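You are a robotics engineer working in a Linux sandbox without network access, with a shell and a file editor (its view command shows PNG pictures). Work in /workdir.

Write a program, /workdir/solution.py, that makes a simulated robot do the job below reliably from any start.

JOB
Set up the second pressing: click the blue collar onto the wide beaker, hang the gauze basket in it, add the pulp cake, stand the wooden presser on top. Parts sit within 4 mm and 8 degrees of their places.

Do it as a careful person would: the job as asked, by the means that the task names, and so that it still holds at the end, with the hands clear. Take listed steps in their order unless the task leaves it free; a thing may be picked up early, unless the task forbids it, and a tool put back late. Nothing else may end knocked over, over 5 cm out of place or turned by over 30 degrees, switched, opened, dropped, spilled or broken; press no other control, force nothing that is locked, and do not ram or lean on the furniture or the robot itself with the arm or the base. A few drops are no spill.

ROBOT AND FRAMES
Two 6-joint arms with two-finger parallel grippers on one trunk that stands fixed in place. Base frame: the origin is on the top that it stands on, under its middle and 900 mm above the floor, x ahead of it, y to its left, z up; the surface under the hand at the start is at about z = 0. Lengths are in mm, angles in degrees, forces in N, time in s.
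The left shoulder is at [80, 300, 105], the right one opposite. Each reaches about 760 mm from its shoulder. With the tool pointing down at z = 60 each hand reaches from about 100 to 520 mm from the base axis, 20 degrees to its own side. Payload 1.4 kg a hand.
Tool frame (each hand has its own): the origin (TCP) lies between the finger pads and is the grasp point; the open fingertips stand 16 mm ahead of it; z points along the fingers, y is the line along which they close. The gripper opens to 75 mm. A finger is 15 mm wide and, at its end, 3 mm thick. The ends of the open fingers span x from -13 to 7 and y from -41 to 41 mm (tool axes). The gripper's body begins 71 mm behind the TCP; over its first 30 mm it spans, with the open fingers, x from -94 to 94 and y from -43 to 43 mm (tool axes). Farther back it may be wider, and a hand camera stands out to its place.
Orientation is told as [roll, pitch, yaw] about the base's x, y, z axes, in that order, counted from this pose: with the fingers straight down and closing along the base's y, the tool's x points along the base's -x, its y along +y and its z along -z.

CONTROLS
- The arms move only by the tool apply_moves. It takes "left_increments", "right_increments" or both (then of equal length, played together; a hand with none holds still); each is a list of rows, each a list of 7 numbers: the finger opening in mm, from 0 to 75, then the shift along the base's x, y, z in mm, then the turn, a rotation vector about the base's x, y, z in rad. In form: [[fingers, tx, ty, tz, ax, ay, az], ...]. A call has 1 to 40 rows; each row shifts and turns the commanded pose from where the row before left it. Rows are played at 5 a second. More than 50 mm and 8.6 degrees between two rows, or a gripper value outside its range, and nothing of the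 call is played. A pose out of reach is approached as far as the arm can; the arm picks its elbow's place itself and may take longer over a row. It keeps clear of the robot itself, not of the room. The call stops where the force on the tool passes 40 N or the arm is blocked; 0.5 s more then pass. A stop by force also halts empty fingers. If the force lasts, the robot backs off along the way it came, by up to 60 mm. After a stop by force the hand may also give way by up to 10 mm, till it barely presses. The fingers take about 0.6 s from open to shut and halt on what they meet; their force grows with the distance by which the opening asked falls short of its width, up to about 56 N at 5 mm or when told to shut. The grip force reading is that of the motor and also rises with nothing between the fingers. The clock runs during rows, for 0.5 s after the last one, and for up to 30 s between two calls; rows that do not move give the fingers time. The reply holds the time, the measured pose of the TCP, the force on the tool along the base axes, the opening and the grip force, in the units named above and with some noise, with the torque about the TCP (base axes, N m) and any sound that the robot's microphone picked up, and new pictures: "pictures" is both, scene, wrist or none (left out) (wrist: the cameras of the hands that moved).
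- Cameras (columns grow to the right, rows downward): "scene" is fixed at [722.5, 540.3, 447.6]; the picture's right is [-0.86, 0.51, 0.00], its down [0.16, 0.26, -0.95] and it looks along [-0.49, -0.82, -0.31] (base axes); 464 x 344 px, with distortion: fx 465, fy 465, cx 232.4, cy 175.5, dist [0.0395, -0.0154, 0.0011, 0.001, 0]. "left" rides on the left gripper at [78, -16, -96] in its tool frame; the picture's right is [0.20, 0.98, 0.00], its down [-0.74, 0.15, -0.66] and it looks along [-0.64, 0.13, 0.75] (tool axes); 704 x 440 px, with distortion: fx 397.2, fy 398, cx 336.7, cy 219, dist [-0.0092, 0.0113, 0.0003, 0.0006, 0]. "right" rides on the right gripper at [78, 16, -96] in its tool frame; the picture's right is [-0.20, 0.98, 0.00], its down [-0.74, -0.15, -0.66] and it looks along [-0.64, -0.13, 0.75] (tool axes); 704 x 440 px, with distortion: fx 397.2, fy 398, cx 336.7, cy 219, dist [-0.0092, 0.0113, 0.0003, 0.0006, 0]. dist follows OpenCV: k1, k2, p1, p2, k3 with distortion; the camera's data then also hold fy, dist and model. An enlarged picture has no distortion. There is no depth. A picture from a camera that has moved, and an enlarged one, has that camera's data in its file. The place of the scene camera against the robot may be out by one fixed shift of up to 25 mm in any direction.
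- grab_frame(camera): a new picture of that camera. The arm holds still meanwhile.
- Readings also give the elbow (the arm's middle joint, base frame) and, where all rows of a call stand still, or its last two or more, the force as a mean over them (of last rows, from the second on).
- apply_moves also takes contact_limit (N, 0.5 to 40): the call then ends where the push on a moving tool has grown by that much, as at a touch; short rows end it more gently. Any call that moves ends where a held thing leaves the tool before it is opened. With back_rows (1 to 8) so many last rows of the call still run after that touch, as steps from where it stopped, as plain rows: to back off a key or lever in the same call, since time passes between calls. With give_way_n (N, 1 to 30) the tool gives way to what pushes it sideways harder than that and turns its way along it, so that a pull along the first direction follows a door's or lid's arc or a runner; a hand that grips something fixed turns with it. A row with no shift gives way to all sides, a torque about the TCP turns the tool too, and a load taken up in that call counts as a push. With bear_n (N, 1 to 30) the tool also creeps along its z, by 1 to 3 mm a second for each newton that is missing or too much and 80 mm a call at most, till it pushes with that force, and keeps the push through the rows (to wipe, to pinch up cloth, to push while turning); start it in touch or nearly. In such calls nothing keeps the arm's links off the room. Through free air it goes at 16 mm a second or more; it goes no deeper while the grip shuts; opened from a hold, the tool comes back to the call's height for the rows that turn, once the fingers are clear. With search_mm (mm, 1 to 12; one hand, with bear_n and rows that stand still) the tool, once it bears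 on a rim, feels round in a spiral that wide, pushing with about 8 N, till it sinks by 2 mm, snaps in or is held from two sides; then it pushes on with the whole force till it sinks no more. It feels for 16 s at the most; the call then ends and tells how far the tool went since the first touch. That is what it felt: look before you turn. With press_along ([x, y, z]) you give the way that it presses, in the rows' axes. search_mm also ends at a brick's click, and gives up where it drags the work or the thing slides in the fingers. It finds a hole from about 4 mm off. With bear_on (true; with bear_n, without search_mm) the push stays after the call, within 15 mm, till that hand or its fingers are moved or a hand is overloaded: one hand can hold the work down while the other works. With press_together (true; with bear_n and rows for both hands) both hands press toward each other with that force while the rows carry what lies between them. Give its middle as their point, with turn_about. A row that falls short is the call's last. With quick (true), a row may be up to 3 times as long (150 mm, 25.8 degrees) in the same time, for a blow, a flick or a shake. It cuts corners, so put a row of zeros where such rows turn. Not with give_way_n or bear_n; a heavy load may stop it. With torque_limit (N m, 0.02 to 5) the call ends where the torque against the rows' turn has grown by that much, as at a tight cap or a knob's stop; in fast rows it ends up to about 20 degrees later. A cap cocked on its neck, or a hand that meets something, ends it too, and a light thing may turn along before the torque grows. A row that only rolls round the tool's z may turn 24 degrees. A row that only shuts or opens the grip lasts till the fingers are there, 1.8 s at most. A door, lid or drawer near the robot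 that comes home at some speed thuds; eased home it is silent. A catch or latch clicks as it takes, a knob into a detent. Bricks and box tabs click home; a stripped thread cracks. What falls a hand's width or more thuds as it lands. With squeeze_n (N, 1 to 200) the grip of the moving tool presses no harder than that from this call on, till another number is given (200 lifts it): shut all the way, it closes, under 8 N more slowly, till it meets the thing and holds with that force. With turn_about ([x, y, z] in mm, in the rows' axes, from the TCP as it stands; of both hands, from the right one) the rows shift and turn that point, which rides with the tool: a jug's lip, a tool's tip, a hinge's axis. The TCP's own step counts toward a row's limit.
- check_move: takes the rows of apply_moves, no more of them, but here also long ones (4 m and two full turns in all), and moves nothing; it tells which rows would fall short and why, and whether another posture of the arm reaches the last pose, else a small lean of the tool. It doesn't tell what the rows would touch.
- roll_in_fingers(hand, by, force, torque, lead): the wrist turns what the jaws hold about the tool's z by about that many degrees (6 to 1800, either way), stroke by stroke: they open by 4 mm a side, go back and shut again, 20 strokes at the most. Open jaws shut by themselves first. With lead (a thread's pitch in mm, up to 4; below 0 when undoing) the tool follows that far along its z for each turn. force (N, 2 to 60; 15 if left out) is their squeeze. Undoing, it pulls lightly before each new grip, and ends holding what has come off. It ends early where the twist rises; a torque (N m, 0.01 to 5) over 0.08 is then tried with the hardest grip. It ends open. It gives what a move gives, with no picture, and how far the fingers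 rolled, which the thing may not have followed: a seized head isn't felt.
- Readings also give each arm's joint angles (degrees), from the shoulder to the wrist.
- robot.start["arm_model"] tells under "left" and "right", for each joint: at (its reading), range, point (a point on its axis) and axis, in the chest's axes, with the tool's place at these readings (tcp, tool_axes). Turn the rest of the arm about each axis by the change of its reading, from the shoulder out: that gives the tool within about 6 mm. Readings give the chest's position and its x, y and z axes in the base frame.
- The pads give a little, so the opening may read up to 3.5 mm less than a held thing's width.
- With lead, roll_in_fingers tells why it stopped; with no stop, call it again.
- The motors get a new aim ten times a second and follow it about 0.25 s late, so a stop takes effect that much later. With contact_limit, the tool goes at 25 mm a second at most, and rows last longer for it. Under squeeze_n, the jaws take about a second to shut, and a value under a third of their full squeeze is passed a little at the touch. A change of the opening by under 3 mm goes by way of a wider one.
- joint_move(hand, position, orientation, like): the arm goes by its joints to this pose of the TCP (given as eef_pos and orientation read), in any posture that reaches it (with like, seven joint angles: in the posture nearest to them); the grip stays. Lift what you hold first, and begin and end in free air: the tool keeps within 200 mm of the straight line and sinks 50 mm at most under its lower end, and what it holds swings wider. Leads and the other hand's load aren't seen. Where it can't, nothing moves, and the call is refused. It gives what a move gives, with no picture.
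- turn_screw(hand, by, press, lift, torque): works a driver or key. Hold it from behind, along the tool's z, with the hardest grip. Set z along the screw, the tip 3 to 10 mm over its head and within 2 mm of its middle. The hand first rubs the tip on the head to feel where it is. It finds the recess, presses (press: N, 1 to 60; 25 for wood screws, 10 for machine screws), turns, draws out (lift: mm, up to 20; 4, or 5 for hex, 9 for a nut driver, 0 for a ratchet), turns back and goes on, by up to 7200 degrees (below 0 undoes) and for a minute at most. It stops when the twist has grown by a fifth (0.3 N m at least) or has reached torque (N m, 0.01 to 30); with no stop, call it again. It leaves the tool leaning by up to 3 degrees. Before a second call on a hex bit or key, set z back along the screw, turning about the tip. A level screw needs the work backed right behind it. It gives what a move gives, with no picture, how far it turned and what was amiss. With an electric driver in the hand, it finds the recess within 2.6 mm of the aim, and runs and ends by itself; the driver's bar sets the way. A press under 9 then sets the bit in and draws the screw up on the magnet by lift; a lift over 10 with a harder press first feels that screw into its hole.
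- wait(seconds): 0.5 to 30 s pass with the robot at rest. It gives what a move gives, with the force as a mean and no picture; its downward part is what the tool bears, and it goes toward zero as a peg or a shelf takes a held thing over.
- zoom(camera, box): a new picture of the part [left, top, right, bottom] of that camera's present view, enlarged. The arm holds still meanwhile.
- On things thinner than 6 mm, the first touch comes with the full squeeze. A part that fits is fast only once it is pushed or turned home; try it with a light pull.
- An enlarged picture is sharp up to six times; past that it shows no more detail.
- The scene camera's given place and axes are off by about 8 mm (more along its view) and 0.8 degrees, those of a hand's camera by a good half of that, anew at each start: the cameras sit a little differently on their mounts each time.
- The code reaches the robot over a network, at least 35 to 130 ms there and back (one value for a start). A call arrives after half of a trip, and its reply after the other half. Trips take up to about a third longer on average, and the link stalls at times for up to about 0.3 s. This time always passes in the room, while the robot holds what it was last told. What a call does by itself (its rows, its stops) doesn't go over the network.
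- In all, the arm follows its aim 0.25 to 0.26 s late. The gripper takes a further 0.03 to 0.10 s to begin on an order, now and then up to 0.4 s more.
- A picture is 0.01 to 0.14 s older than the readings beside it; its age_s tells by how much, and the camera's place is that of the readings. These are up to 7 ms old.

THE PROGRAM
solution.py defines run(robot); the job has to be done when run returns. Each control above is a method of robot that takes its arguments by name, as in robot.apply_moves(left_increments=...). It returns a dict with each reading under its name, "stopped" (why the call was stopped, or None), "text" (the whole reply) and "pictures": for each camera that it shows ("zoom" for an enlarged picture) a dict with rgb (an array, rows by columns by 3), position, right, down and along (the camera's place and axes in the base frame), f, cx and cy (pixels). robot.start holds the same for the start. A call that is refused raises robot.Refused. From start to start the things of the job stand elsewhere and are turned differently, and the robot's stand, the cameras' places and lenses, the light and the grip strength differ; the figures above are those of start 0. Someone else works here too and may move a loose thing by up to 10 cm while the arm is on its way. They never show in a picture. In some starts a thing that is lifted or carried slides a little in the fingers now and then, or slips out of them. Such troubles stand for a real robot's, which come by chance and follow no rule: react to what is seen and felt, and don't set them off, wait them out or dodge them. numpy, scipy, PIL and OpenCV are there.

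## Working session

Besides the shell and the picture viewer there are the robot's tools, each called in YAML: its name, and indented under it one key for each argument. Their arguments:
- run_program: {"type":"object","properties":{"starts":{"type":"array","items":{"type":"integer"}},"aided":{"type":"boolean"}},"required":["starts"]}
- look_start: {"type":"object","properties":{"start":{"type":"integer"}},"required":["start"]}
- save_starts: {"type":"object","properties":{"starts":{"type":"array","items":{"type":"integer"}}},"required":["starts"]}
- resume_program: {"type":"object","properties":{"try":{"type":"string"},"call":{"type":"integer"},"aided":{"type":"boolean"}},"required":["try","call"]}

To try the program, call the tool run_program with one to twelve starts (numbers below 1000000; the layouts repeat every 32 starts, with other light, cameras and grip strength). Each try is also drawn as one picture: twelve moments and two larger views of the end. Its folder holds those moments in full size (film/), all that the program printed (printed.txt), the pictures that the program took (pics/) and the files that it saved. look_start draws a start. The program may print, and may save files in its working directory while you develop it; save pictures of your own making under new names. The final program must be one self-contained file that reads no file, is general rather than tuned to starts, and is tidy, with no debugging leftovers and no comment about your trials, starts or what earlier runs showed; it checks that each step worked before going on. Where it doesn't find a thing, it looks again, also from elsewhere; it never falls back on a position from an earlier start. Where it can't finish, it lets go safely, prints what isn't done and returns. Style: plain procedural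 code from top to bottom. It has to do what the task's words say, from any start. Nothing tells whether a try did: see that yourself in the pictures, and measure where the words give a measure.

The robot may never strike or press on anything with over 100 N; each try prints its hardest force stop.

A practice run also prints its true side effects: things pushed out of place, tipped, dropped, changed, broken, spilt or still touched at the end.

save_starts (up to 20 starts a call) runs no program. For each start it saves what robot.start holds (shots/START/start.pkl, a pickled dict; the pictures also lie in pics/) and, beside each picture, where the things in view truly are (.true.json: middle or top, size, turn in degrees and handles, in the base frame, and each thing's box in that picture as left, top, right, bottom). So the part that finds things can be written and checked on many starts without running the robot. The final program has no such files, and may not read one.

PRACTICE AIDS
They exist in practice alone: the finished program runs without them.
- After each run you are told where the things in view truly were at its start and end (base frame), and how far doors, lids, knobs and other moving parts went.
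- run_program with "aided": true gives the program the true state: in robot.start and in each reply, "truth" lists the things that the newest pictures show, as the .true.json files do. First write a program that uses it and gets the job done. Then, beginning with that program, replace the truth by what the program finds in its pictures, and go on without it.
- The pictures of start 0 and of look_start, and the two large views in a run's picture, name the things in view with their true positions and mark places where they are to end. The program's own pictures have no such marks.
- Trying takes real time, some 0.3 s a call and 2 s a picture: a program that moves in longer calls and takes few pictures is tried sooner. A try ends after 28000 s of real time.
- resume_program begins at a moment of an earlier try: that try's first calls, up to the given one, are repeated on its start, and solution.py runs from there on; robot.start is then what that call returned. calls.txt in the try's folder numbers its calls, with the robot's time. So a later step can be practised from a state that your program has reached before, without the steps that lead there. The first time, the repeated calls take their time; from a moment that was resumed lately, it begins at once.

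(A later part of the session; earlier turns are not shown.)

```bash
cd /workdir; cat src/30_vision.py
```

```text
# ---------------------------------------------------------------- pictures

def nominal_mount(hand):
    if hand == "right":
        return MOUNT_POSITION, MOUNT_AXES
    mirror = np.diag([1.0, -1.0, 1.0])
    return mirror @ MOUNT_POSITION, mirror @ MOUNT_AXES @ np.diag([-1.0, 1.0, 1.0])


def project(view, points, camera=None):
    """Pixels of points; those behind the camera or far outside its view land off the picture."""
    position, axes = camera or view["camera"]
    local = (points - position) @ axes
    depth = np.maximum(local[..., 2], 1.0)
    x, y = np.clip(local[..., 0] / depth, -3, 3), np.clip(local[..., 1] / depth, -3, 3)
    fx, fy, cx, cy, k1, k2, p1, p2 = view["lens"]
    r2 = x * x + y * y
    k = 1 + k1 * r2 + k2 * r2 * r2
    return np.stack([cx + fx * (x * k + 2 * p1 * x * y + p2 * (r2 + 2 * x * x)),
                     cy + fy * (y * k + 2 * p2 * x * y + p1 * (r2 + 2 * y * y))], -1)


def sample(image, pixels):
    """The image's values at these pixels, zero outside it."""
    pixels = np.asarray(pixels, np.float32)
    grid = pixels if pixels.ndim == 3 else pixels.reshape(1, -1, 2)
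    return cv2.remap(image, grid, None, cv2.INTER_LINEAR).reshape(pixels.shape[:-1])


def features(rgb):
    """Brightness and the three colours that matter, with the colour cast taken out."""
    image = rgb.astype(np.float32) + 1
    grey = image[::4, ::4].reshape(-1, 3)
    grey = grey[(np.ptp(grey, axis=1) < 0.35 * grey.max(1)) & (grey[:, 1] > 20) & (grey.max(1) < 240)]
    if len(grey) > 100:
        cast = np.median(grey / grey[:, 1:2], axis=0)
        image = np.minimum(image / cast, 256 / cast.max())  # overexposed white stays white
    red, green, blue = cv2.split(image.astype(np.float32))
    level = (red + green + blue) / 3
    light, blueness = np.sqrt(level + 10) / 5, (blue - (red + green) / 2) / (0.25 * level + 55)
    disc = cv2.getStructuringElement(cv2.MORPH_ELLIPSE, (7, 7))
    pulp = cv2.morphologyEx(light, cv2.MORPH_OPEN, disc)
    return dict(light=light, blue=blueness, steel=light - 1.5 * np.maximum(blueness - 0.3, 0),
                pulp=pulp, grain=cv2.morphologyEx(light, cv2.MORPH_CLOSE, disc) - pulp,
                wood=np.clip(2 * np.minimum(1.3 * (red - green), 1.3 * (green - blue)), -10, red - blue + 10)
                / (0.45 * level + 40),
                red=(red - green - np.abs(green - blue)) / (0.5 * level + 60))


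def paint(mask, pixels, value=0.0):
    hull = cv2.convexHull(np.round(pixels.reshape(-1, 2) * 4).astype(np.int32))
    cv2.fillConvexPoly(mask, hull, value, shift=2)


def aim_view(view, tool, mount):
    """Sets where the picture was taken from, and marks the pixels that the fingers leave free."""
    view["tool"], view["camera"] = tool, compose(tool, mount)
    free = np.ones(view["light"].shape, np.float32)
    for side in (1, -1):
        for piece in FINGER_PIECES:
            paint(free, project(view, (piece + [0, view["opening"] / 2, 0]) * [1, side, 1], mount))
    view["free"] = cv2.erode(free, np.ones((7, 7)), borderValue=0)
    return view


def hide(view, name, pose, see_inside=False):
    """A copy of the view in which this part's pixels are no longer free."""
    part, free = PARTS[name], np.ones_like(view["free"])
    rings = [project(view, place_points(pose, circle(r, z))) for r, z in part["profile"]]
    for lower, upper in zip(rings, rings[1:]):
        paint(free, np.vstack([lower, upper]))
    if see_inside or name == "collar":
        paint(free, project(view, place_points(pose, circle(*part["mouth"]))), 1.0)
    if "handle" in part:
        inner, outer, top, _ = part["handle"]
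        box = np.array([[x, y, z] for x in (inner - 18, outer) for y in (-11, 11) for z in (top - 10, top + 1)])
        paint(free, project(view, place_points(pose, box)))
    return dict(view, free=view["free"] * cv2.erode(free, np.ones((7, 7))))


def trace_edges(image, pixels, normals, kinds, reach):
    """For each pixel, the offset along its normal to the best edge within reach, and that edge's strength."""
    steps = np.arange(-np.ceil(reach) - 4, np.ceil(reach) + 4.1, 0.5)
    along = pixels[:, None] + normals[:, None] * steps[None, :, None]
    across = normals[:, None, ::-1] * [1, -1]
    along = np.clip(along, 1, np.array(image.shape[::-1]) - 2.0)
    profiles = sum(sample(image, along + k * across) for k in (-1, 0, 1)) / 3
    slope = 5.5 * gaussian_filter1d(profiles, 1.8, axis=1, order=1)
    ridge = -22 * gaussian_filter1d(profiles, 2.2, axis=1, order=2)
    kinds = kinds[:, None]
    answer = np.select([kinds == "outline", kinds == "hole", kinds == "ridge"], [-slope, slope, ridge], np.abs(slope))
    peaks = (answer >= np.roll(answer, 1, 1)) & (answer >= np.roll(answer, -1, 1)) & (np.abs(steps) <= reach)
    merit = peaks * answer / (np.abs(answer) + 0.25) * np.exp(-0.5 * (steps / reach) ** 2)
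    best = np.clip(merit.argmax(1), 1, len(steps) - 2)
    rows = np.arange(len(pixels))
    before, at, after = answer[rows, best - 1], answer[rows, best], answer[rows, best + 1]
    fine = np.clip(0.25 * (after - before) / np.maximum(2 * at - before - after, 1e-6), -0.25, 0.25)
    return steps[best] + fine, np.where(merit.max(1) > 0, at, 0.0)


def calibrate_mount(hand, views):
    """Where the camera truly sits on the hand, from the outline of the fingers in several pictures."""
    position, axes = nominal_mount(hand)
    models = []
    for view in views:
        points, tangents = [], []
        for side in (1, -1):
            corners = (FINGER_OUTLINE + [0, view["opening"] / 2, 0]) * [1, side, 1]
            for k, count in enumerate((8, 10, 1, 2, 5, 10) if view["opening"] > 45 else (8, 10)):
                points += [corners[k] + (i + 0.5) / count * (corners[k + 1] - corners[k]) for i in range(count)]
                tangents += [unit(corners[k + 1] - corners[k])] * count
        models.append((view, np.array(points), np.array(tangents)))

    shifts = np.mgrid[-14:15, -14:15, -14:15].reshape(3, -1).T
    score = 0
    for view, points, _ in models:
        light = cv2.GaussianBlur(view["light"], (0, 0), 0.8)
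        edges = np.minimum(np.hypot(cv2.Sobel(light, -1, 1, 0), cv2.Sobel(light, -1, 0, 1)), 0.6)
        edges = cv2.GaussianBlur(edges, (0, 0), 1.5)
        for point in points[points[:, 2] > -20]:
            score = score + sample(edges, project(view, point - shifts, (position, axes)))

    def mount(x):
        return position + x[:3], rotation(x[3:] / 100) @ axes

    x = np.r_[shifts[np.argmax(score)], 0.0, 0.0, 0.0]
    for reach in (6, 4, 3, 2, 2):
        normal_matrix, gradient = np.diag([0, 0, 0, 9.0, 9.0, 9.0]), -9 * np.r_[0, 0, 0, x[3:]]
        for view, points, tangents in models:
            pixels = project(view, points, mount(x))
            normals = unit(project(view, points + 0.1 * tangents, mount(x)) - pixels)[:, ::-1] * [1, -1]
            offset, strength = trace_edges(view["light"], pixels, normals, np.array(["step"] * len(points)), reach)
            slopes = np.stack([((project(view, points, mount(x + d)) - pixels) * normals).sum(1) / 0.01
                               for d in 0.01 * np.eye(6)], 1)
            weight = np.minimum(strength / 0.15, 1) / (1 + (4 * offset / reach) ** 2)
            normal_matrix += slopes.T @ (weight[:, None] * slopes)
            gradient += slopes.T @ (weight * offset)
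        x = x + np.linalg.solve(normal_matrix + 0.01 * np.eye(6), gradient)
    return mount(x)


# ---------------------------------------------------------------- finding parts

def visible_rings(view, name, pose):
    """Points of the part's rings that make an edge in this view: place, outward direction and kind."""
    part = PARTS[name]
    eye = pose[1].T @ (view["camera"][0] - pose[0])
    corners = np.array(part["profile"], float)
    solid = np.vstack([np.linspace(a, b, 2 + int(abs(b[1] - a[1]) / 3)) for a, b in zip(corners, corners[1:])])
    holes = np.array([ring[:2] for ring in part["rings"] if ring[2] == "hole"])
    points, kinds = [], []
    for radius, height, kind in part["rings"]:
        ring = circle(radius, height, int(30 + 1.3 * radius))
        others = holes if kind == "hole" else solid[solid[:, 1] > height + 1] if kind == "step" else solid
        share = (others[:, 1] - eye[2]) / (height - eye[2])
        beyond = np.linalg.norm(eye[:2] + share[:, None, None] * (ring - eye)[:, :2], axis=2) - others[:, :1]
        if kind != "ridge":
            ring = ring[(beyond.max(0) < 0.05) if kind == "hole" else (beyond.min(0) > -0.05)]
        points.append(ring)
        kinds += [kind] * len(ring)
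    points = np.vstack(points)
    return points, unit(points * [1, 1, 0]), np.array(kinds)


def fit_part(view, name, pose, doubt, reach=7.0):
    """Draws the part's rings onto the picture's edges.

    The given pose is the first guess, good to doubt = (mm of height, degrees of tilt).
    Returns the pose, the share of its edges that are in view, and the share of those that were found.
    """
    part = PARTS[name]
    pivot, hinges = part["search"][0] * UP, lean_of(pose)[:, :2]
    prior = np.diag(1 / np.array([30, 30, doubt[0], np.radians(doubt[1]), np.radians(doubt[1])]) ** 2)

    def posed(x):
        axes = rotation(hinges @ x[3:]) @ pose[1]
        return pose[0] + x[:3] + (pose[1] - axes) @ pivot, axes

    x = np.zeros(5)
    for width in np.r_[np.geomspace(reach, 2, 5), 2]:
        points, outward, kinds = visible_rings(view, name, posed(x))
        pixels = project(view, place_points(posed(x), points))
        free = sample(view["free"], pixels) > 0.9
        if free.sum() < 12:
            return dict(name=name, pose=pose, seen=0.0, support=0.0)
        points, outward, kinds, pixels = points[free], outward[free], kinds[free], pixels[free]
        tangents = project(view, place_points(posed(x), points + 0.1 * np.cross(UP, outward))) - pixels
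        normals = unit(tangents)[:, ::-1] * [1, -1]
        normals *= np.sign(((project(view, place_points(posed(x), points + 0.1 * outward)) - pixels)
                            * normals).sum(1) + 1e-9)[:, None]
        offset, strength = trace_edges(view[part["feature"]], pixels, normals, kinds, width)
        slopes = np.stack([((project(view, place_points(posed(x + d), points)) - pixels) * normals).sum(1) / d.sum()
                           for d in np.diag([0.01, 0.01, 0.01, 1e-4, 1e-4])], 1)
        rough = 0.5 + (name == "cake") * 250 / np.linalg.norm(view["camera"][0] - pose[0])
        step = np.zeros(5)
        for _ in range(4):
            miss = offset - slopes @ step
            weight = np.minimum(strength / 0.15, 1) / (1 + (miss / max(width / 3, rough)) ** 2) ** 2 / (2 * rough) ** 2
            information = slopes.T @ (weight[:, None] * slopes)
            step = np.linalg.solve(information + prior, slopes.T @ (weight * offset) - prior @ x)
        x = x + step
    found = (np.abs(offset - slopes @ step) < 0.4 + rough) * np.clip(strength / 0.12, 0, 1)
    return dict(name=name, pose=posed(x), seen=free.mean(), support=found.mean(), information=information)


def spot_circles(view, name, around, span, height_doubt, lean):
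    """Where near `around` the picture shows the part's circles with this lean: a score and two poses for each spot.

    One pose is at the expected height, the other at the height that the circles' size suggests.
    """
    height, radii = PARTS[name]["search"]
    step = max(np.clip((view["camera"][0][2] - around[2] - height) / 250, 0.7, 1.5), radii[0] / 45)
    ticks = np.arange(-span - radii[0], span + radii[0], step)
    grid = np.stack([*np.meshgrid(ticks, ticks), np.zeros((len(ticks),) * 2)], -1) @ lean.T
    pixels = project(view, around + grid + height * UP)
    flat = cv2.GaussianBlur(sample(view[PARTS[name]["feature"]], pixels), (0, 0), 0.8)
    gx, gy = cv2.Sobel(flat, -1, 1, 0), cv2.Sobel(flat, -1, 0, 1)
    damping = cv2.erode(sample(view["free"], pixels), np.ones((3, 3))) / (gx * gx + gy * gy + 0.15)
    cosine, sine = (gx * gx - gy * gy) * damping, 2 * gx * gy * damping
    half = int(1.1 * radii[0] / step) + 4
    ky, kx = np.mgrid[-half:half + 1, -half:half + 1] * step
    twice = 2 * np.arctan2(ky, kx)
    scores = []
    scales = 1 + np.linspace(-1, 1, 5) * min(0.08, height_doubt / 80)
    for scale in scales:
        band = sum(np.exp(-0.5 * ((np.hypot(kx, ky) - scale * r) / (1.2 * step)) ** 2) for r in radii)
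        band /= band.sum()
        scores.append(sum(cv2.filter2D(image, -1, (band * wave).astype(np.float32), borderType=cv2.BORDER_CONSTANT)
                          for image, wave in ((cosine, np.cos(twice)), (sine, np.sin(twice)))))
    score = np.max(scores, 0) * (np.linalg.norm(grid, axis=2) < span)
    eye, spots = view["camera"][0], []
    for row, column in np.argwhere((score == maximum_filter(score, int(12 / step))) & (score > 0.1)):
        scale = scales[np.argmax([s[row, column] for s in scores])]
        ray = around + grid[row, column] + height * UP - eye
        spots.append((score[row, column], [(eye + ray / k - height * lean[:, 2], lean) for k in {1.0, scale}]))
    return spots


def surface(view, feature, pose, radii, height):
    """The feature's values where level circles on a part are in view."""
    pixels = project(view, place_points(pose, np.vstack([circle(r, height, 36) for r in radii])))
    values = sample(view[feature], pixels)[sample(view["free"], pixels) > 0.9]
    return values if len(values) > 5 else np.zeros(1)


def find_handle(view, name, pose):
    """The pose turned so that its x points along the part's handle; None if the handle doesn't show."""
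    inner, outer, height, colour = PARTS[name]["handle"]
    angles = np.arange(0, 360, 2.0)
    along, across = direction(angles)[:, None], direction(angles + 90)[:, None]
    spine = along * np.linspace(inner + 4, outer - 8, 12)[:, None] + height * UP
    shares = []
    for offsets in ((-6, 0, 6), (-24, 24)):
        pixels = project(view, place_points(pose, np.concatenate([spine + k * across for k in offsets], 1)))
        free = sample(view["free"], pixels) > 0.9
        shares.append(((sample(view[colour], pixels) > 0.5) & free).sum(1) / np.maximum(free.sum(1), 12))
    score = gaussian_filter1d(shares[0] - shares[1], 1, mode="wrap")
    least = 0.35 if name == "pot" else 0.55  # the strainer's handle is bare wire at its ends
    return (pose[0], pose[1] @ about_z(angles[score.argmax()])) if score.max() > least else None


def looks_right(view, name, pose):
    """Whether the inside of a fitted outline has the part's colour."""
    if name == "collar":
        return np.mean(surface(view, "blue", pose, (46, 52, 58), 15) > 0.45) > 0.7
    if name == "presser":
        return np.mean(surface(view, "wood", pose, (10, 20, 27), 15) > 0.25) > 0.7
    if name == "cake":
        light, grain, blue = (surface(view, key, pose, (4, 11, 18), 26) for key in ("light", "grain", "blue"))
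        darkest = 1.6 if pose[0][2] > 30 else 2.1  # it lies in shade in the basket
        return np.median(light) > darkest and grain.mean() < 0.1 and np.median(np.abs(blue)) < 0.22
    return True


def detect(view, name, around, span, doubt=(8.0, 3.0), count=4, leans=(UPRIGHT,)):
    """All good sightings of a part with its foot near `around`, the best first."""
    spots = [spot for lean in leans for spot in spot_circles(view, name, around, span, doubt[0], lean)]
    sightings = []
    for _, poses in sorted(spots, key=lambda spot: -spot[0])[:count] + [(0, [(around, UPRIGHT)])]:
        fit = max((fit_part(view, name, pose, doubt) for pose in poses), key=lambda fit: fit["support"])
        if fit["seen"] < 0.3 or fit["support"] < 0.5 or not looks_right(view, name, fit["pose"]):
            continue
        turned = find_handle(view, name, fit["pose"]) if "handle" in PARTS[name] else None
        fit.update(pose=turned or fit["pose"], handle=turned is not None)
        fit["score"] = fit["support"] * min(1.0, 0.3 + fit["seen"]) + 0.2 * fit["handle"]
        sightings.append(fit)
    return sorted(sightings, key=lambda fit: -fit["score"])


def detect_aslant(view, name, around):
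    """Sightings, handle and all, of a part that leans on something or lies on top of it; the best first."""
    ticks = np.arange(-STEEPEST, STEEPEST + 1, 11)
    leans = [rotation(np.radians([x, y, 0])) for x in ticks for y in ticks if np.hypot(x, y) <= STEEPEST]
    fits = [fit for lift in (0, 25, 50) for fit in detect(view, name, around + lift * UP, 90, (12, 10), 16, leans)
            if fit["handle"] and angle_between(fit["pose"][1][:, 2], UP) < STEEPEST]
    return sorted(fits, key=lambda fit: -fit["score"])


def tipped_pose(guess):
    """The pose of the basket on its side, from its foot's x and y, its mouth's heading and its handle's side."""
    axes = about_z(guess[2]) @ rotation([0, np.radians(TIPPED), 0]) @ about_z(guess[3] * HANDLE_ROLL)
    return np.array([guess[0], guess[1], 35.4]), axes


def match_tipped(view, guesses):
    """How well a picture shows the gauze and the red handle of the basket on its side, for each guess; 1 at best."""
    def top_of_wall(*heights):
        return np.vstack([circle(38, height, 24)[8:17] for height in heights])

    def along_handle(radii, *heights):
        return np.array([radius * direction(HANDLE_ROLL) + height * UP for radius in radii for height in heights])

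    def share(feature, points):
        x, y, toward, side = guesses.T[..., None]
        ahead, across, height = place_points(tipped_pose(np.zeros(4)), np.vstack(points)).T[..., None]
        pixels = project(view, np.stack([x, y, 0 * x], -1) + ahead * direction(toward)
                         + across * direction(toward + 90 * side) + height * UP)
        return (np.clip(sample(view[feature], pixels) / 0.6, 0, 1) * sample(view["free"], pixels)).mean(1)

    beside_wall = [[0, y, z] for y in (-46, 46) for z in (8, 16, 24, 32)]
    gauze = share("grain", [top_of_wall(5, 20, 37)]) - share("grain", [top_of_wall(-6, 50), beside_wall])
    handle = (share("red", [along_handle(range(62, 115, 10), 49, 55)])
              - share("red", [along_handle((50, 125), 49, 55), along_handle((65, 110), 41, 63)]))
    return np.maximum(gauze, 0) * handle


def spot_tipped(view):
    """The score and the pose of the best match for the basket on its side, tried from everything that is red."""
    ahead, across, height = place_points(tipped_pose([0, 0, 0, 1]), np.array([87, 0, 52]))
    ticks = np.arange(-380, 380, 5.0)
    grid = np.stack(np.meshgrid(ticks + view["camera"][0][0], ticks + view["camera"][0][1], height), -1)[:, :, 0]
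    pixels = project(view, grid)
    reds = grid[sample(view["red"], pixels) * sample(view["free"], pixels) > 0.5]
    guesses = np.array([[*(red - ahead * direction(toward) - across * direction(toward + 90 * side))[:2], toward, side]
                        for red in reds[::1 + len(reds) // 150] for toward in YAWS for side in (1, -1)]
                       + [[0, 0, 0, 1]])
    random = np.random.default_rng(0)
    for spread in (5, 3, 1.5, 0.7):
        best = guesses[np.argsort(-match_tipped(view, guesses))[:20]]
        scatter = spread * random.normal(size=(100 * len(best), 4)) * [1, 1, 1, 0]
        guesses = np.vstack([best, best.repeat(100, 0) + scatter])
    return match_tipped(view, best[:1])[0], tipped_pose(best[0])
```

```bash
cd /workdir; cat src/40_world.py src/50_plan.py
```

```text
# ---------------------------------------------------------------- keeping track of the counter

def take_view(arm):
    """A new picture from this hand, with the fingers marked in it."""
    picture = play(arm, [np.zeros(6)], pictures="wrist")["pictures"][arm.hand]
    view = dict(features(picture["rgb"]), arm=arm, q=arm.q, opening=arm.opening,
                lens=(picture["f"], picture["fy"], picture["cx"], picture["cy"], *picture["dist"][:4]))
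    arm.lens = view["lens"]
    return aim_view(view, tool_pose(arm), arm.mount)


def level(pose, height=None):
    """The pose stood upright, at the given height or its own."""
    return np.r_[pose[0][:2], pose[0][2] if height is None else height], about_z(heading(pose[1][:, 0]))


def record(cell, view, fit):
    """Keeps a sighting of a part that stands on the counter, unless it was handled and may lean on something."""
    if fit["name"] in cell.handled:
        return
    rough = {"cake": 5.0, "presser": 2.5}.get(fit["name"], 1.0)
    spread = (np.linalg.inv(fit["information"] + np.diag([1e-4, 1e-4, 1e-4, 10, 10]))
              + np.diag(np.square(rough * np.array([1, 1, 1, 0.015, 0.015]))))
    height, local = PARTS[fit["name"]]["search"][0], compose(invert(view["tool"]), fit["pose"])
    cell.sightings.append(dict(
        arm=view["arm"], q=view["q"], stand=(fit["name"], cell.moves[fit["name"]]), foot=fit["pose"][0], height=height,
        local=np.c_[place_points(local, height * UP), local[1][:, 2]],
        weight=np.linalg.cholesky(np.linalg.inv(spread)).T))


def calibrate(cell):
    """Finds the arms' errors under which all sightings agree with parts that stand level on the counter."""
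    stands = sorted({sighting["stand"] for sighting in cell.sightings})
    groups = []
    for arm in cell.arms:
        own = [sighting for sighting in cell.sightings if sighting["arm"] is arm]
        groups.append({key: np.array([one[key] for one in own]) for key in ("q", "height", "local", "weight")})
        groups[-1]["index"] = [stands.index(sighting["stand"]) for sighting in own]

    def misfit(x):
        misses = [x[:24]]
        for arm, scaled, group in zip(cell.arms, x[:24].reshape(2, 12), groups):
            set_errors(arm, ERROR_MEAN + ERROR_SPREAD * scaled)
            if group["index"]:
                position, axes = tool_pose(arm, group["q"])
                middle, axis = np.moveaxis(axes @ group["local"], 2, 0)
                expected = np.c_[x[24:].reshape(-1, 2)[group["index"]], group["height"]]
                miss = np.c_[position + middle - expected, np.cross(UP, axis)[:, :2]]
                misses.append((group["weight"] @ miss[..., None]).ravel())
        return np.concatenate(misses)

    feet = {sighting["stand"]: sighting["foot"] for sighting in cell.sightings}
    x = np.concatenate([(arm.errors - ERROR_MEAN) / ERROR_SPREAD for arm in cell.arms]
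                       + [feet[stand][:2] for stand in stands])
    for loss in ("linear", "soft_l1"):
        x = least_squares(misfit, x, loss=loss, f_scale=1.5, max_nfev=40).x
    misfit(x)
    for (name, moves), place in zip(stands, x[24:].reshape(-1, 2)):
        if moves == cell.moves[name]:
            cell.poses[name] = np.r_[place, 0.0], cell.poses[name][1]


def radius_of(name):
    return max(radius for radius, _ in PARTS[name]["profile"])


def height_of(name):
    return PARTS[name]["profile"][-1][1]


def set_pose(cell, name, pose):
    """Notes where a part is; whatever is stacked with it goes along."""
    cell.poses[name] = pose
    for other in cell.stack * (name in cell.stack):
        cell.poses[other] = np.r_[pose[0][:2], cell.poses[other][0][2]], cell.poses[other][1]
    cell.lost.discard(name)


def may_lean(cell, name):
    """Whether a part has been handled, isn't in its place yet, and has a handle by which its slant can be told."""
    return name in cell.handled and name not in cell.stack and "handle" in PARTS[name]


def level_or_aslant(cell, view, name, around, fits):
    """These sightings of a level part; but if it may lean and they aren't clear, those at a slant that are."""
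    def clear(fits):
        return [fit for fit in fits if fit["score"] > 0.92]

    if may_lean(cell, name) and not clear(fits):
        return clear(detect_aslant(view, name, around)) or fits
    return fits


def convincing(cell, fit, height, leeway):
    """Whether a sighting is clear, at the expected height, and near the other parts but not where one stands."""
    name, foot, least = fit["name"], fit["pose"][0], 0.7
    others = {other: pose[0] for other, pose in cell.poses.items() if other != name and other not in cell.lost}
    if height < 20:
        if any(apart(place, foot) < radius_of(name) + radius_of(other) - 25 for other, place in others.items()):
            return False
        if others and name in (*STEPS, "beaker") and apart(np.mean([*others.values()], 0), foot) > WORK_RADIUS:
            return False
        if name == "cake" and any(apart(pose[0], foot) < 25 for _, pose in cell.clutter):  # the bottom of a tumbler
            return False
        if name == "basket":  # steel bowls look much the same, and its handle may point at one
            least, leeway = (0.95, leeway) if fit["handle"] else (0.85, 12)
    return fit["score"] > least and abs(foot[2] - height) < leeway


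def past_stack(cell, view, name):
    """The view without the stack, which may stand in front of a part on the counter."""
    for other in cell.stack:
        if name not in cell.stack and other not in cell.lost:
            view = hide(view, other, cell.poses[other])
    return view


def sightings_in(cell, name, views, height, leeway):
    """All clear sightings of a part in these pictures, each with its view."""
    found = []
    for view in views:
        aim_view(view, tool_pose(view["arm"], view["q"]), view["arm"].mount)
        fits = detect(past_stack(cell, view, name), name, np.r_[view["camera"][0][:2], height], 380, count=5)
        found += [(view, fit) for fit in fits if convincing(cell, fit, height, leeway)]
    return found


def search(cell, name, views):
    """Looks for a part all over these pictures, and takes the place that most of them agree on."""
    height = cell.poses[name][0][2] if name in cell.stack[1:] else 0
    leeway = {"beaker": 14, "cake": 25, "basket": 30}.get(name, 45)
    found = sightings_in(cell, name, views, height, leeway)
    groups = [[(view, fit) for view, fit in found if apart(fit["pose"][0], centre["pose"][0]) < 1.5 * leeway]
              for _, centre in found]
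    if not groups:
        return
    best = max(groups, key=lambda group: sum(fit["score"] - 0.4 - abs(fit["pose"][0][2] - height) / leeway / 3
                                             for _, fit in group))
    clearest = max((fit for _, fit in best), key=lambda fit: fit["score"] + fit["handle"])
    set_pose(cell, name, level(clearest["pose"], height))
    cell.moves[name] += 1
    if height == 0:
        for view, fit in best:
            record(cell, view, fit)
        calibrate(cell)


def find_clutter(cell, views):
    """Notes everything that may be one of the tall things on the counter."""
    cell.clutter = []
    for name in CLUTTER:
        for view, fit in sightings_in(cell, name, views, 0, 20):
            if name == "pot" and not fit["handle"]:
                continue
            rim = project(view, place_points(fit["pose"], circle(*PARTS[name]["rings"][0][:2])))
            if any(sample(hide(view, *part)["free"], rim).mean() < 0.4 * fit["seen"] for part in cell.poses.items()):
                continue  # it is the rim of a known part
            top = place_points(fit["pose"], height_of(name) * UP)
            ray = top - view["camera"][0]
            cell.clutter.append((name, level((top + ray * (height_of(name) - top[2]) / ray[2], fit["pose"][1]), 0)))


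def views_from(arm, postures):
    views = []
    arm.grip = 0
    for q in postures:
        travel(arm, q)
        views.append(take_view(arm))
    travel(arm, PARKED)
    return views


def search_for_lost(cell, views):
    """Searches for the parts, the most distinct ones first: each one found helps to tell the next from its likes."""
    for name in ("collar", "presser", "basket", "beaker"):
        if name in cell.lost:
            search(cell, name, views)
    find_clutter(cell, views)
    if "cake" in cell.lost:
        search(cell, "cake", views)


def survey(cell):
    """Finds the cameras' true places, the parts, and the arms' errors."""
    views = []
    for arm in cell.arms:
        glide(arm, (tool_pose(arm)[0] + [-30, 0, 90], rotation([0, -0.26, 0]) @ TOOL_DOWN), 20)
        travel(arm, FIRST_LOOK)
        own = [take_view(arm)] + views_from(arm, SURVEY)
        arm.mount = calibrate_mount(arm.hand, own)
        views += own
    search_for_lost(cell, views)
    for arm in sorted(cell.arms, key=lambda arm: arm.hand != "right"):
        if cell.lost:
            views += views_from(arm, WIDER_SURVEY)
            search_for_lost(cell, views)


# ---------------------------------------------------------------- planning

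def finger_points(opening, spacing=14):
    """Points on the fingers, in the tool frame."""
    heights, backs, thicknesses = np.array([(-53, -75, 24), (-35, -48, 16), (-14, -29, 6.7), (16.5, -5, 2.5)]).T
    return np.array([[x, side * (opening / 2 + y), z] for side in (1, -1) for z in np.arange(16.5, -54, -spacing)
                     for x in np.linspace(7.5, np.interp(z, heights, backs), 3)
                     for y in (0, np.interp(z, heights, thicknesses))])


def body_points():
    """Points on the gripper's body, its camera and the fingers' carriages, in the tool frame."""
    return np.array([[x, y, -71] for x in np.linspace(-94, 94, 9) for y in (-43, -15, 15, 43)]
                    + [[94, y, -110] for y in (-43, 0, 43)]
                    + [[x, y, -53] for x in (-94, -65) for y in np.linspace(-60, 60, 7)])


def part_points(name):
    """Points round the part's body, and along its handle."""
    body = np.vstack([circle(radius, height, 6 + int(radius / 4)) for radius, height in PARTS[name]["profile"]])
    if "handle" not in PARTS[name]:
        return body, body[:1]
    inner, outer, top, _ = PARTS[name]["handle"]
    return body, np.array([[x, y, top - 10] for x in np.linspace(inner, outer, 5) for y in (-10, 10)])


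def carried_points(arm):
    """Points on the hand and on its load, in the tool frame."""
    points = [finger_points(arm.opening if arm.load else arm.grip), body_points()]
    if arm.load:
        points.append(place_points(arm.load[1], np.vstack(part_points(arm.load[0]))))
    return np.vstack(points)


def safe_height(cell):
    tops = [place_points(pose, np.vstack(part_points(name)))[:, 2].max() for name, pose in cell.poses.items()]
    return max([CLEAR] + [top + 15 for top in tops])


def obstacles(cell, arm, poses, beside=None):
    """Upright cylinders (x, y, radius, top) round the robot and the things; of those at `beside`, only the handles."""
    cylinders = [[-20, 0, 40, 900]]
    for other in cell.arms:
        cylinders.append([*other.points[0][:2], 50, 150])
        if other is not arm:
            cylinders.append([*tool_pose(other, PARKED)[0][:2] - [60, 0], 90, 900])
    for name, pose in [*poses.items(), *cell.clutter]:
        if beside is None or apart(pose[0], beside) > 30:
            cylinders.append([*pose[0][:2], radius_of(name), pose[0][2] + height_of(name)])
        if "handle" in PARTS[name]:
            inner, outer, top, _ = PARTS[name]["handle"]
            spine = np.linspace([inner, 0, top], [outer - 8, 0, top], int((outer - inner) / 12))
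            cylinders += [[x, y, 12, z + 1] for x, y, z in place_points(pose, spine)]
    return np.array(cylinders)


def spread_points(poses, points):
    return poses[0][..., None, :] + points @ np.swapaxes(poses[1], -1, -2)


def clearance(points, cylinders):
    """The least distance from each set of points to the cylinders."""
    return np.min([np.maximum(np.hypot(points[..., 0] - x, points[..., 1] - y) - radius, points[..., 2] - top).min(-1)
                   for x, y, radius, top in cylinders], 0)


def crowding(gap, wanted=25):
    return np.maximum(0, 1 - gap / wanted) ** 2 * 20 + 100 * (gap < 3)


def overreach(points):
    """How far each set of points on the gripper's body goes toward things whose places aren't known."""
    return np.maximum(0, points[..., 0].max(-1) - FAR_SIDE) / 3 + np.maximum(0, LOW_DISHES - points[..., 2].min(-1)) / 3


def grasp_pose(name, foot, yaw, pitch, side, lean=UPRIGHT):
    """The tool's pose on a part with its foot at `foot`: heading `yaw`, fingers leaning ahead by `pitch`.

    If the part leans, the whole grasp leans with it.
    """
    radius, height = STEPS[name]["pinch"]
    axes = lean @ about_z(yaw) @ rotation([0, -np.radians(pitch), 0]) @ TOOL_DOWN
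    return foot + side * radius * axes[:, 1] + height * lean[:, 2] - STEPS[name]["depth"] * axes[:, 2], axes


def hover_height(name):
    """How far over its grasp the hand has a last look at a part."""
    return height_of(name) - STEPS[name]["pinch"][1] - STEPS[name]["depth"] + 32


def strain(arm, q):
    """How near these postures come to the joints' limits, the arm's own base and the mast."""
    margin = np.minimum(q - arm.low, arm.high - q).min(-1)
    return np.maximum(0, 6 - margin) + 2 * np.maximum(0, q[..., 2] - 128) + 2 * np.maximum(0, q[..., 0] - 74)


def end_costs(arm, name, foot, lift, pitch, side, yaws=YAWS, lean=UPRIGHT):
    """For each heading: the grasp pose at this foot, the postures above it and just under it, and their cost."""
    poses = tuple(map(np.array, zip(*(grasp_pose(name, foot, yaw, pitch, side, lean) for yaw in yaws))))
    low, low_miss = solve(arm, raised(poses, -5))
    high, high_miss = solve(arm, (poses[0] + lift * lean[:, 2], poses[1]), low)
    outward = poses[0] - arm.points[0]
    askew = (yaws - heading(outward) + 180) % 360 - 180
    cost = (20 * (low_miss + high_miss) + np.maximum(strain(arm, low), strain(arm, high)) + (askew / 45) ** 2
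            + np.maximum(0, np.hypot(outward[:, 0], outward[:, 1]) - 280) / 40)
    return poses, np.stack([high, low], 1), cost


def best_in_reach(options):
    """The cheapest option whose ways are all clear of the robot itself, with the fingers as they are now."""
    options, clear = sorted(options, key=lambda option: option.cost), {}

    def is_clear(arm, way):
        if way.tobytes() not in clear:
            clear[way.tobytes()] = len(clear) < 60 and can_reach(arm, way)
        return clear[way.tobytes()]

    return next((option for option in options if all(is_clear(option.arm, way) for way in option.ways)), options[0])


def plan_transfer(cell, name, held=None):
    """The hand, the grasp and the heading at the far end that reach best and keep the most room.

    With `held`, the plan by which the part was picked up, only the far end is chosen anew.
    """
    step, start = STEPS[name], held.start if held else cell.poses[name]
    base, lean = cell.poses[step["onto"]][0], lean_of(start)
    lowest = step["seat"] + 20 * (name == "cake")
    others = {other: pose for other, pose in cell.poses.items() if other != name}
    waiting = np.array([[*pose[0][:2], 30, 200] for other, pose in others.items() if other not in cell.stack]
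                       + [[0, 0, 0, 0]])
    fingers, body = finger_points(step["opening"]), body_points()
    turns = (np.arange(len(YAWS)) - np.arange(len(YAWS))[:, None]) % len(YAWS)
    handles = spread_points((base + lowest * UP, np.array([about_z(turn + 180) @ lean.T @ start[1] for turn in YAWS])),
                            part_points(name)[1])
    grasps = [(held.arm, held.side, held.pitch)] if held else [
        (arm, side, pitch) for arm in cell.arms for side in (1, -1)[:1 + (step["pinch"][0] > 0)] for pitch in PITCHES]
    options = []
    for arm, side, pitch in grasps:
        at_start, at_end = obstacles(cell, arm, cell.poses, start[0]), obstacles(cell, arm, others, base)
        picks, pick_ways, pick_cost = end_costs(arm, name, start[0], hover_height(name), pitch, side, lean=lean)
        puts, put_ways, put_cost = end_costs(arm, name, base + lowest * UP, step["entry"] - lowest + 20, pitch, side)
        pick_cost += crowding(clearance(spread_points(picks, np.vstack([fingers, body])), at_start))
        pick_cost += overreach(spread_points(picks, body))
        pick_cost += (12 * np.minimum(0, side * picks[1][:, 2, 1])) ** 2  # a leaning part's low side is hard to get at
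        put_cost += crowding(clearance(spread_points(puts, body), at_end))
        put_cost += crowding(clearance(spread_points(puts, fingers), at_end), 12)
        handle_cost = crowding(clearance(handles, at_end)) + crowding(clearance(handles, waiting), 90) / 2
        for earlier in cell.fruitless:  # a part that is lost in glare from one side may show from another
            for cost, yaw in ((pick_cost, earlier.pick_yaw), (put_cost, earlier.put_yaw)):
                cost += 4 * (earlier.arm is arm) * np.exp(4 * np.cos(np.radians(YAWS - yaw)) - 4)
        if held:
            pick_cost = np.where(YAWS == held.pick_yaw, 0, np.inf)
        cost = pick_cost[:, None] + put_cost + handle_cost[turns] * ("handle" in PARTS[name])
        for first, last in zip(*np.unravel_index(np.argsort(cost, None)[:24], cost.shape)):
            options.append(SimpleNamespace(
                cost=cost[first, last] + ((pitch - step["pitch"]) / 8) ** 2, arm=arm, name=name, start=start, base=base,
                side=side, pitch=pitch, pick_yaw=YAWS[first], put_yaw=YAWS[last],
                ways=[put_ways[last]] if held else [pick_ways[first], put_ways[last]]))
    return best_in_reach(options)


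def plan_touch(cell, name, spot, yaws):
    """The hand and its axes with which the fingertips best reach a spot at this part from above."""
    options = []
    for arm in cell.arms:
        around = obstacles(cell, arm, cell.poses, cell.poses[name][0])
        for pitch in PITCHES:
            poses, ways, costs = end_costs(arm, "cake", spot - 11 * UP, 45, pitch, 1, yaws)
            costs += crowding(clearance(spread_points(poses, body_points()), obstacles(cell, arm, cell.poses)))
            costs += crowding(clearance(spread_points(poses, finger_points(arm.grip)), around), 12)
            options += [SimpleNamespace(cost=cost + ((pitch - 15) / 3) ** 2, arm=arm, axes=axes, ways=[way])
                        for cost, axes, way in zip(costs, poses[1], ways)]
    return best_in_reach(options)


def free_pixels(arm):
    """Which pixels of the hand's camera the fingers and their load leave free."""
    view = dict(light=np.empty((440, 704)), lens=arm.lens, opening=arm.grip if arm.load is None else arm.opening)
    aim_view(view, (np.zeros(3), np.eye(3)), arm.mount)
    return hide(view, *arm.load) if arm.load else view


def viewpoint(cell, arm, name, near, earlier, steep):
    """The posture closest to `near` that is above everything and shows the whole of the part.

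    It keeps away from earlier ones, and shows more of the surroundings the more there are of those.
    """
    scatter = np.array([14, 14, 16, 14, 10, 22])
    q = np.clip(near + np.random.default_rng(len(earlier)).normal(size=(6000, 6)) * scatter, arm.low, arm.high)
    tools = tool_pose(arm, q)
    view, pose, (height, radii) = free_pixels(arm), cell.poses[name], PARTS[name]["search"]
    margins = (0, 12) if steep and name not in cell.lost else (0, 12 + 40 * len(earlier))
    ring = np.vstack([place_points(pose, circle(radii[0] + margin, height, 18)) for margin in margins])
    if "handle" in PARTS[name] and name not in cell.stack:
        ring = np.vstack([ring, place_points(pose, part_points(name)[1])])
    shown = sample(view["free"], project(view, (ring - tools[0][:, None]) @ tools[1]))
    eyes = spread_points(tools, arm.mount[0][None])
    if pose[0][2] < 20 and name not in cell.stack:
        slants = (eyes - ring) / (eyes - ring)[..., 2:]
        for tall, (place, _) in [("beaker", cell.poses["beaker"]), *cell.clutter]:
            for share in (0.5, 1):
                shown *= apart(ring + share * (height_of(tall) + 5 - ring[:, 2:]) * slants, place) > radius_of(tall) + 4
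    rays = place_points(pose, height * UP) - eyes[:, 0]
    distance = np.linalg.norm(rays, axis=1)
    missing = 1 - shown.mean(1)
    cost = np.square((q - near) / scatter).sum(1) / 4 + 14 * missing + 60 * missing ** 2 + distance / 60
    cost += strain(arm, q) / 3 + steep * np.degrees(np.arccos(-rays[:, 2] / distance)) / 3
    for posture in earlier:
        cost += 6 * np.exp(-np.square((q - posture) / scatter).sum(1) / 4)
    points = spread_points(tools, carried_points(arm))
    cost += 2 * np.maximum(0, safe_height(cell) - points[..., 2].min(1)) + overreach(points)
    best = np.argsort(cost)[:150]
    best = best[np.argsort(cost[best] + crowding(clearance(points[best], obstacles(cell, arm, cell.poses))))]
    return next((posture for posture in q[best[:12]] if can_reach(arm, [posture])), q[best[0]])
```

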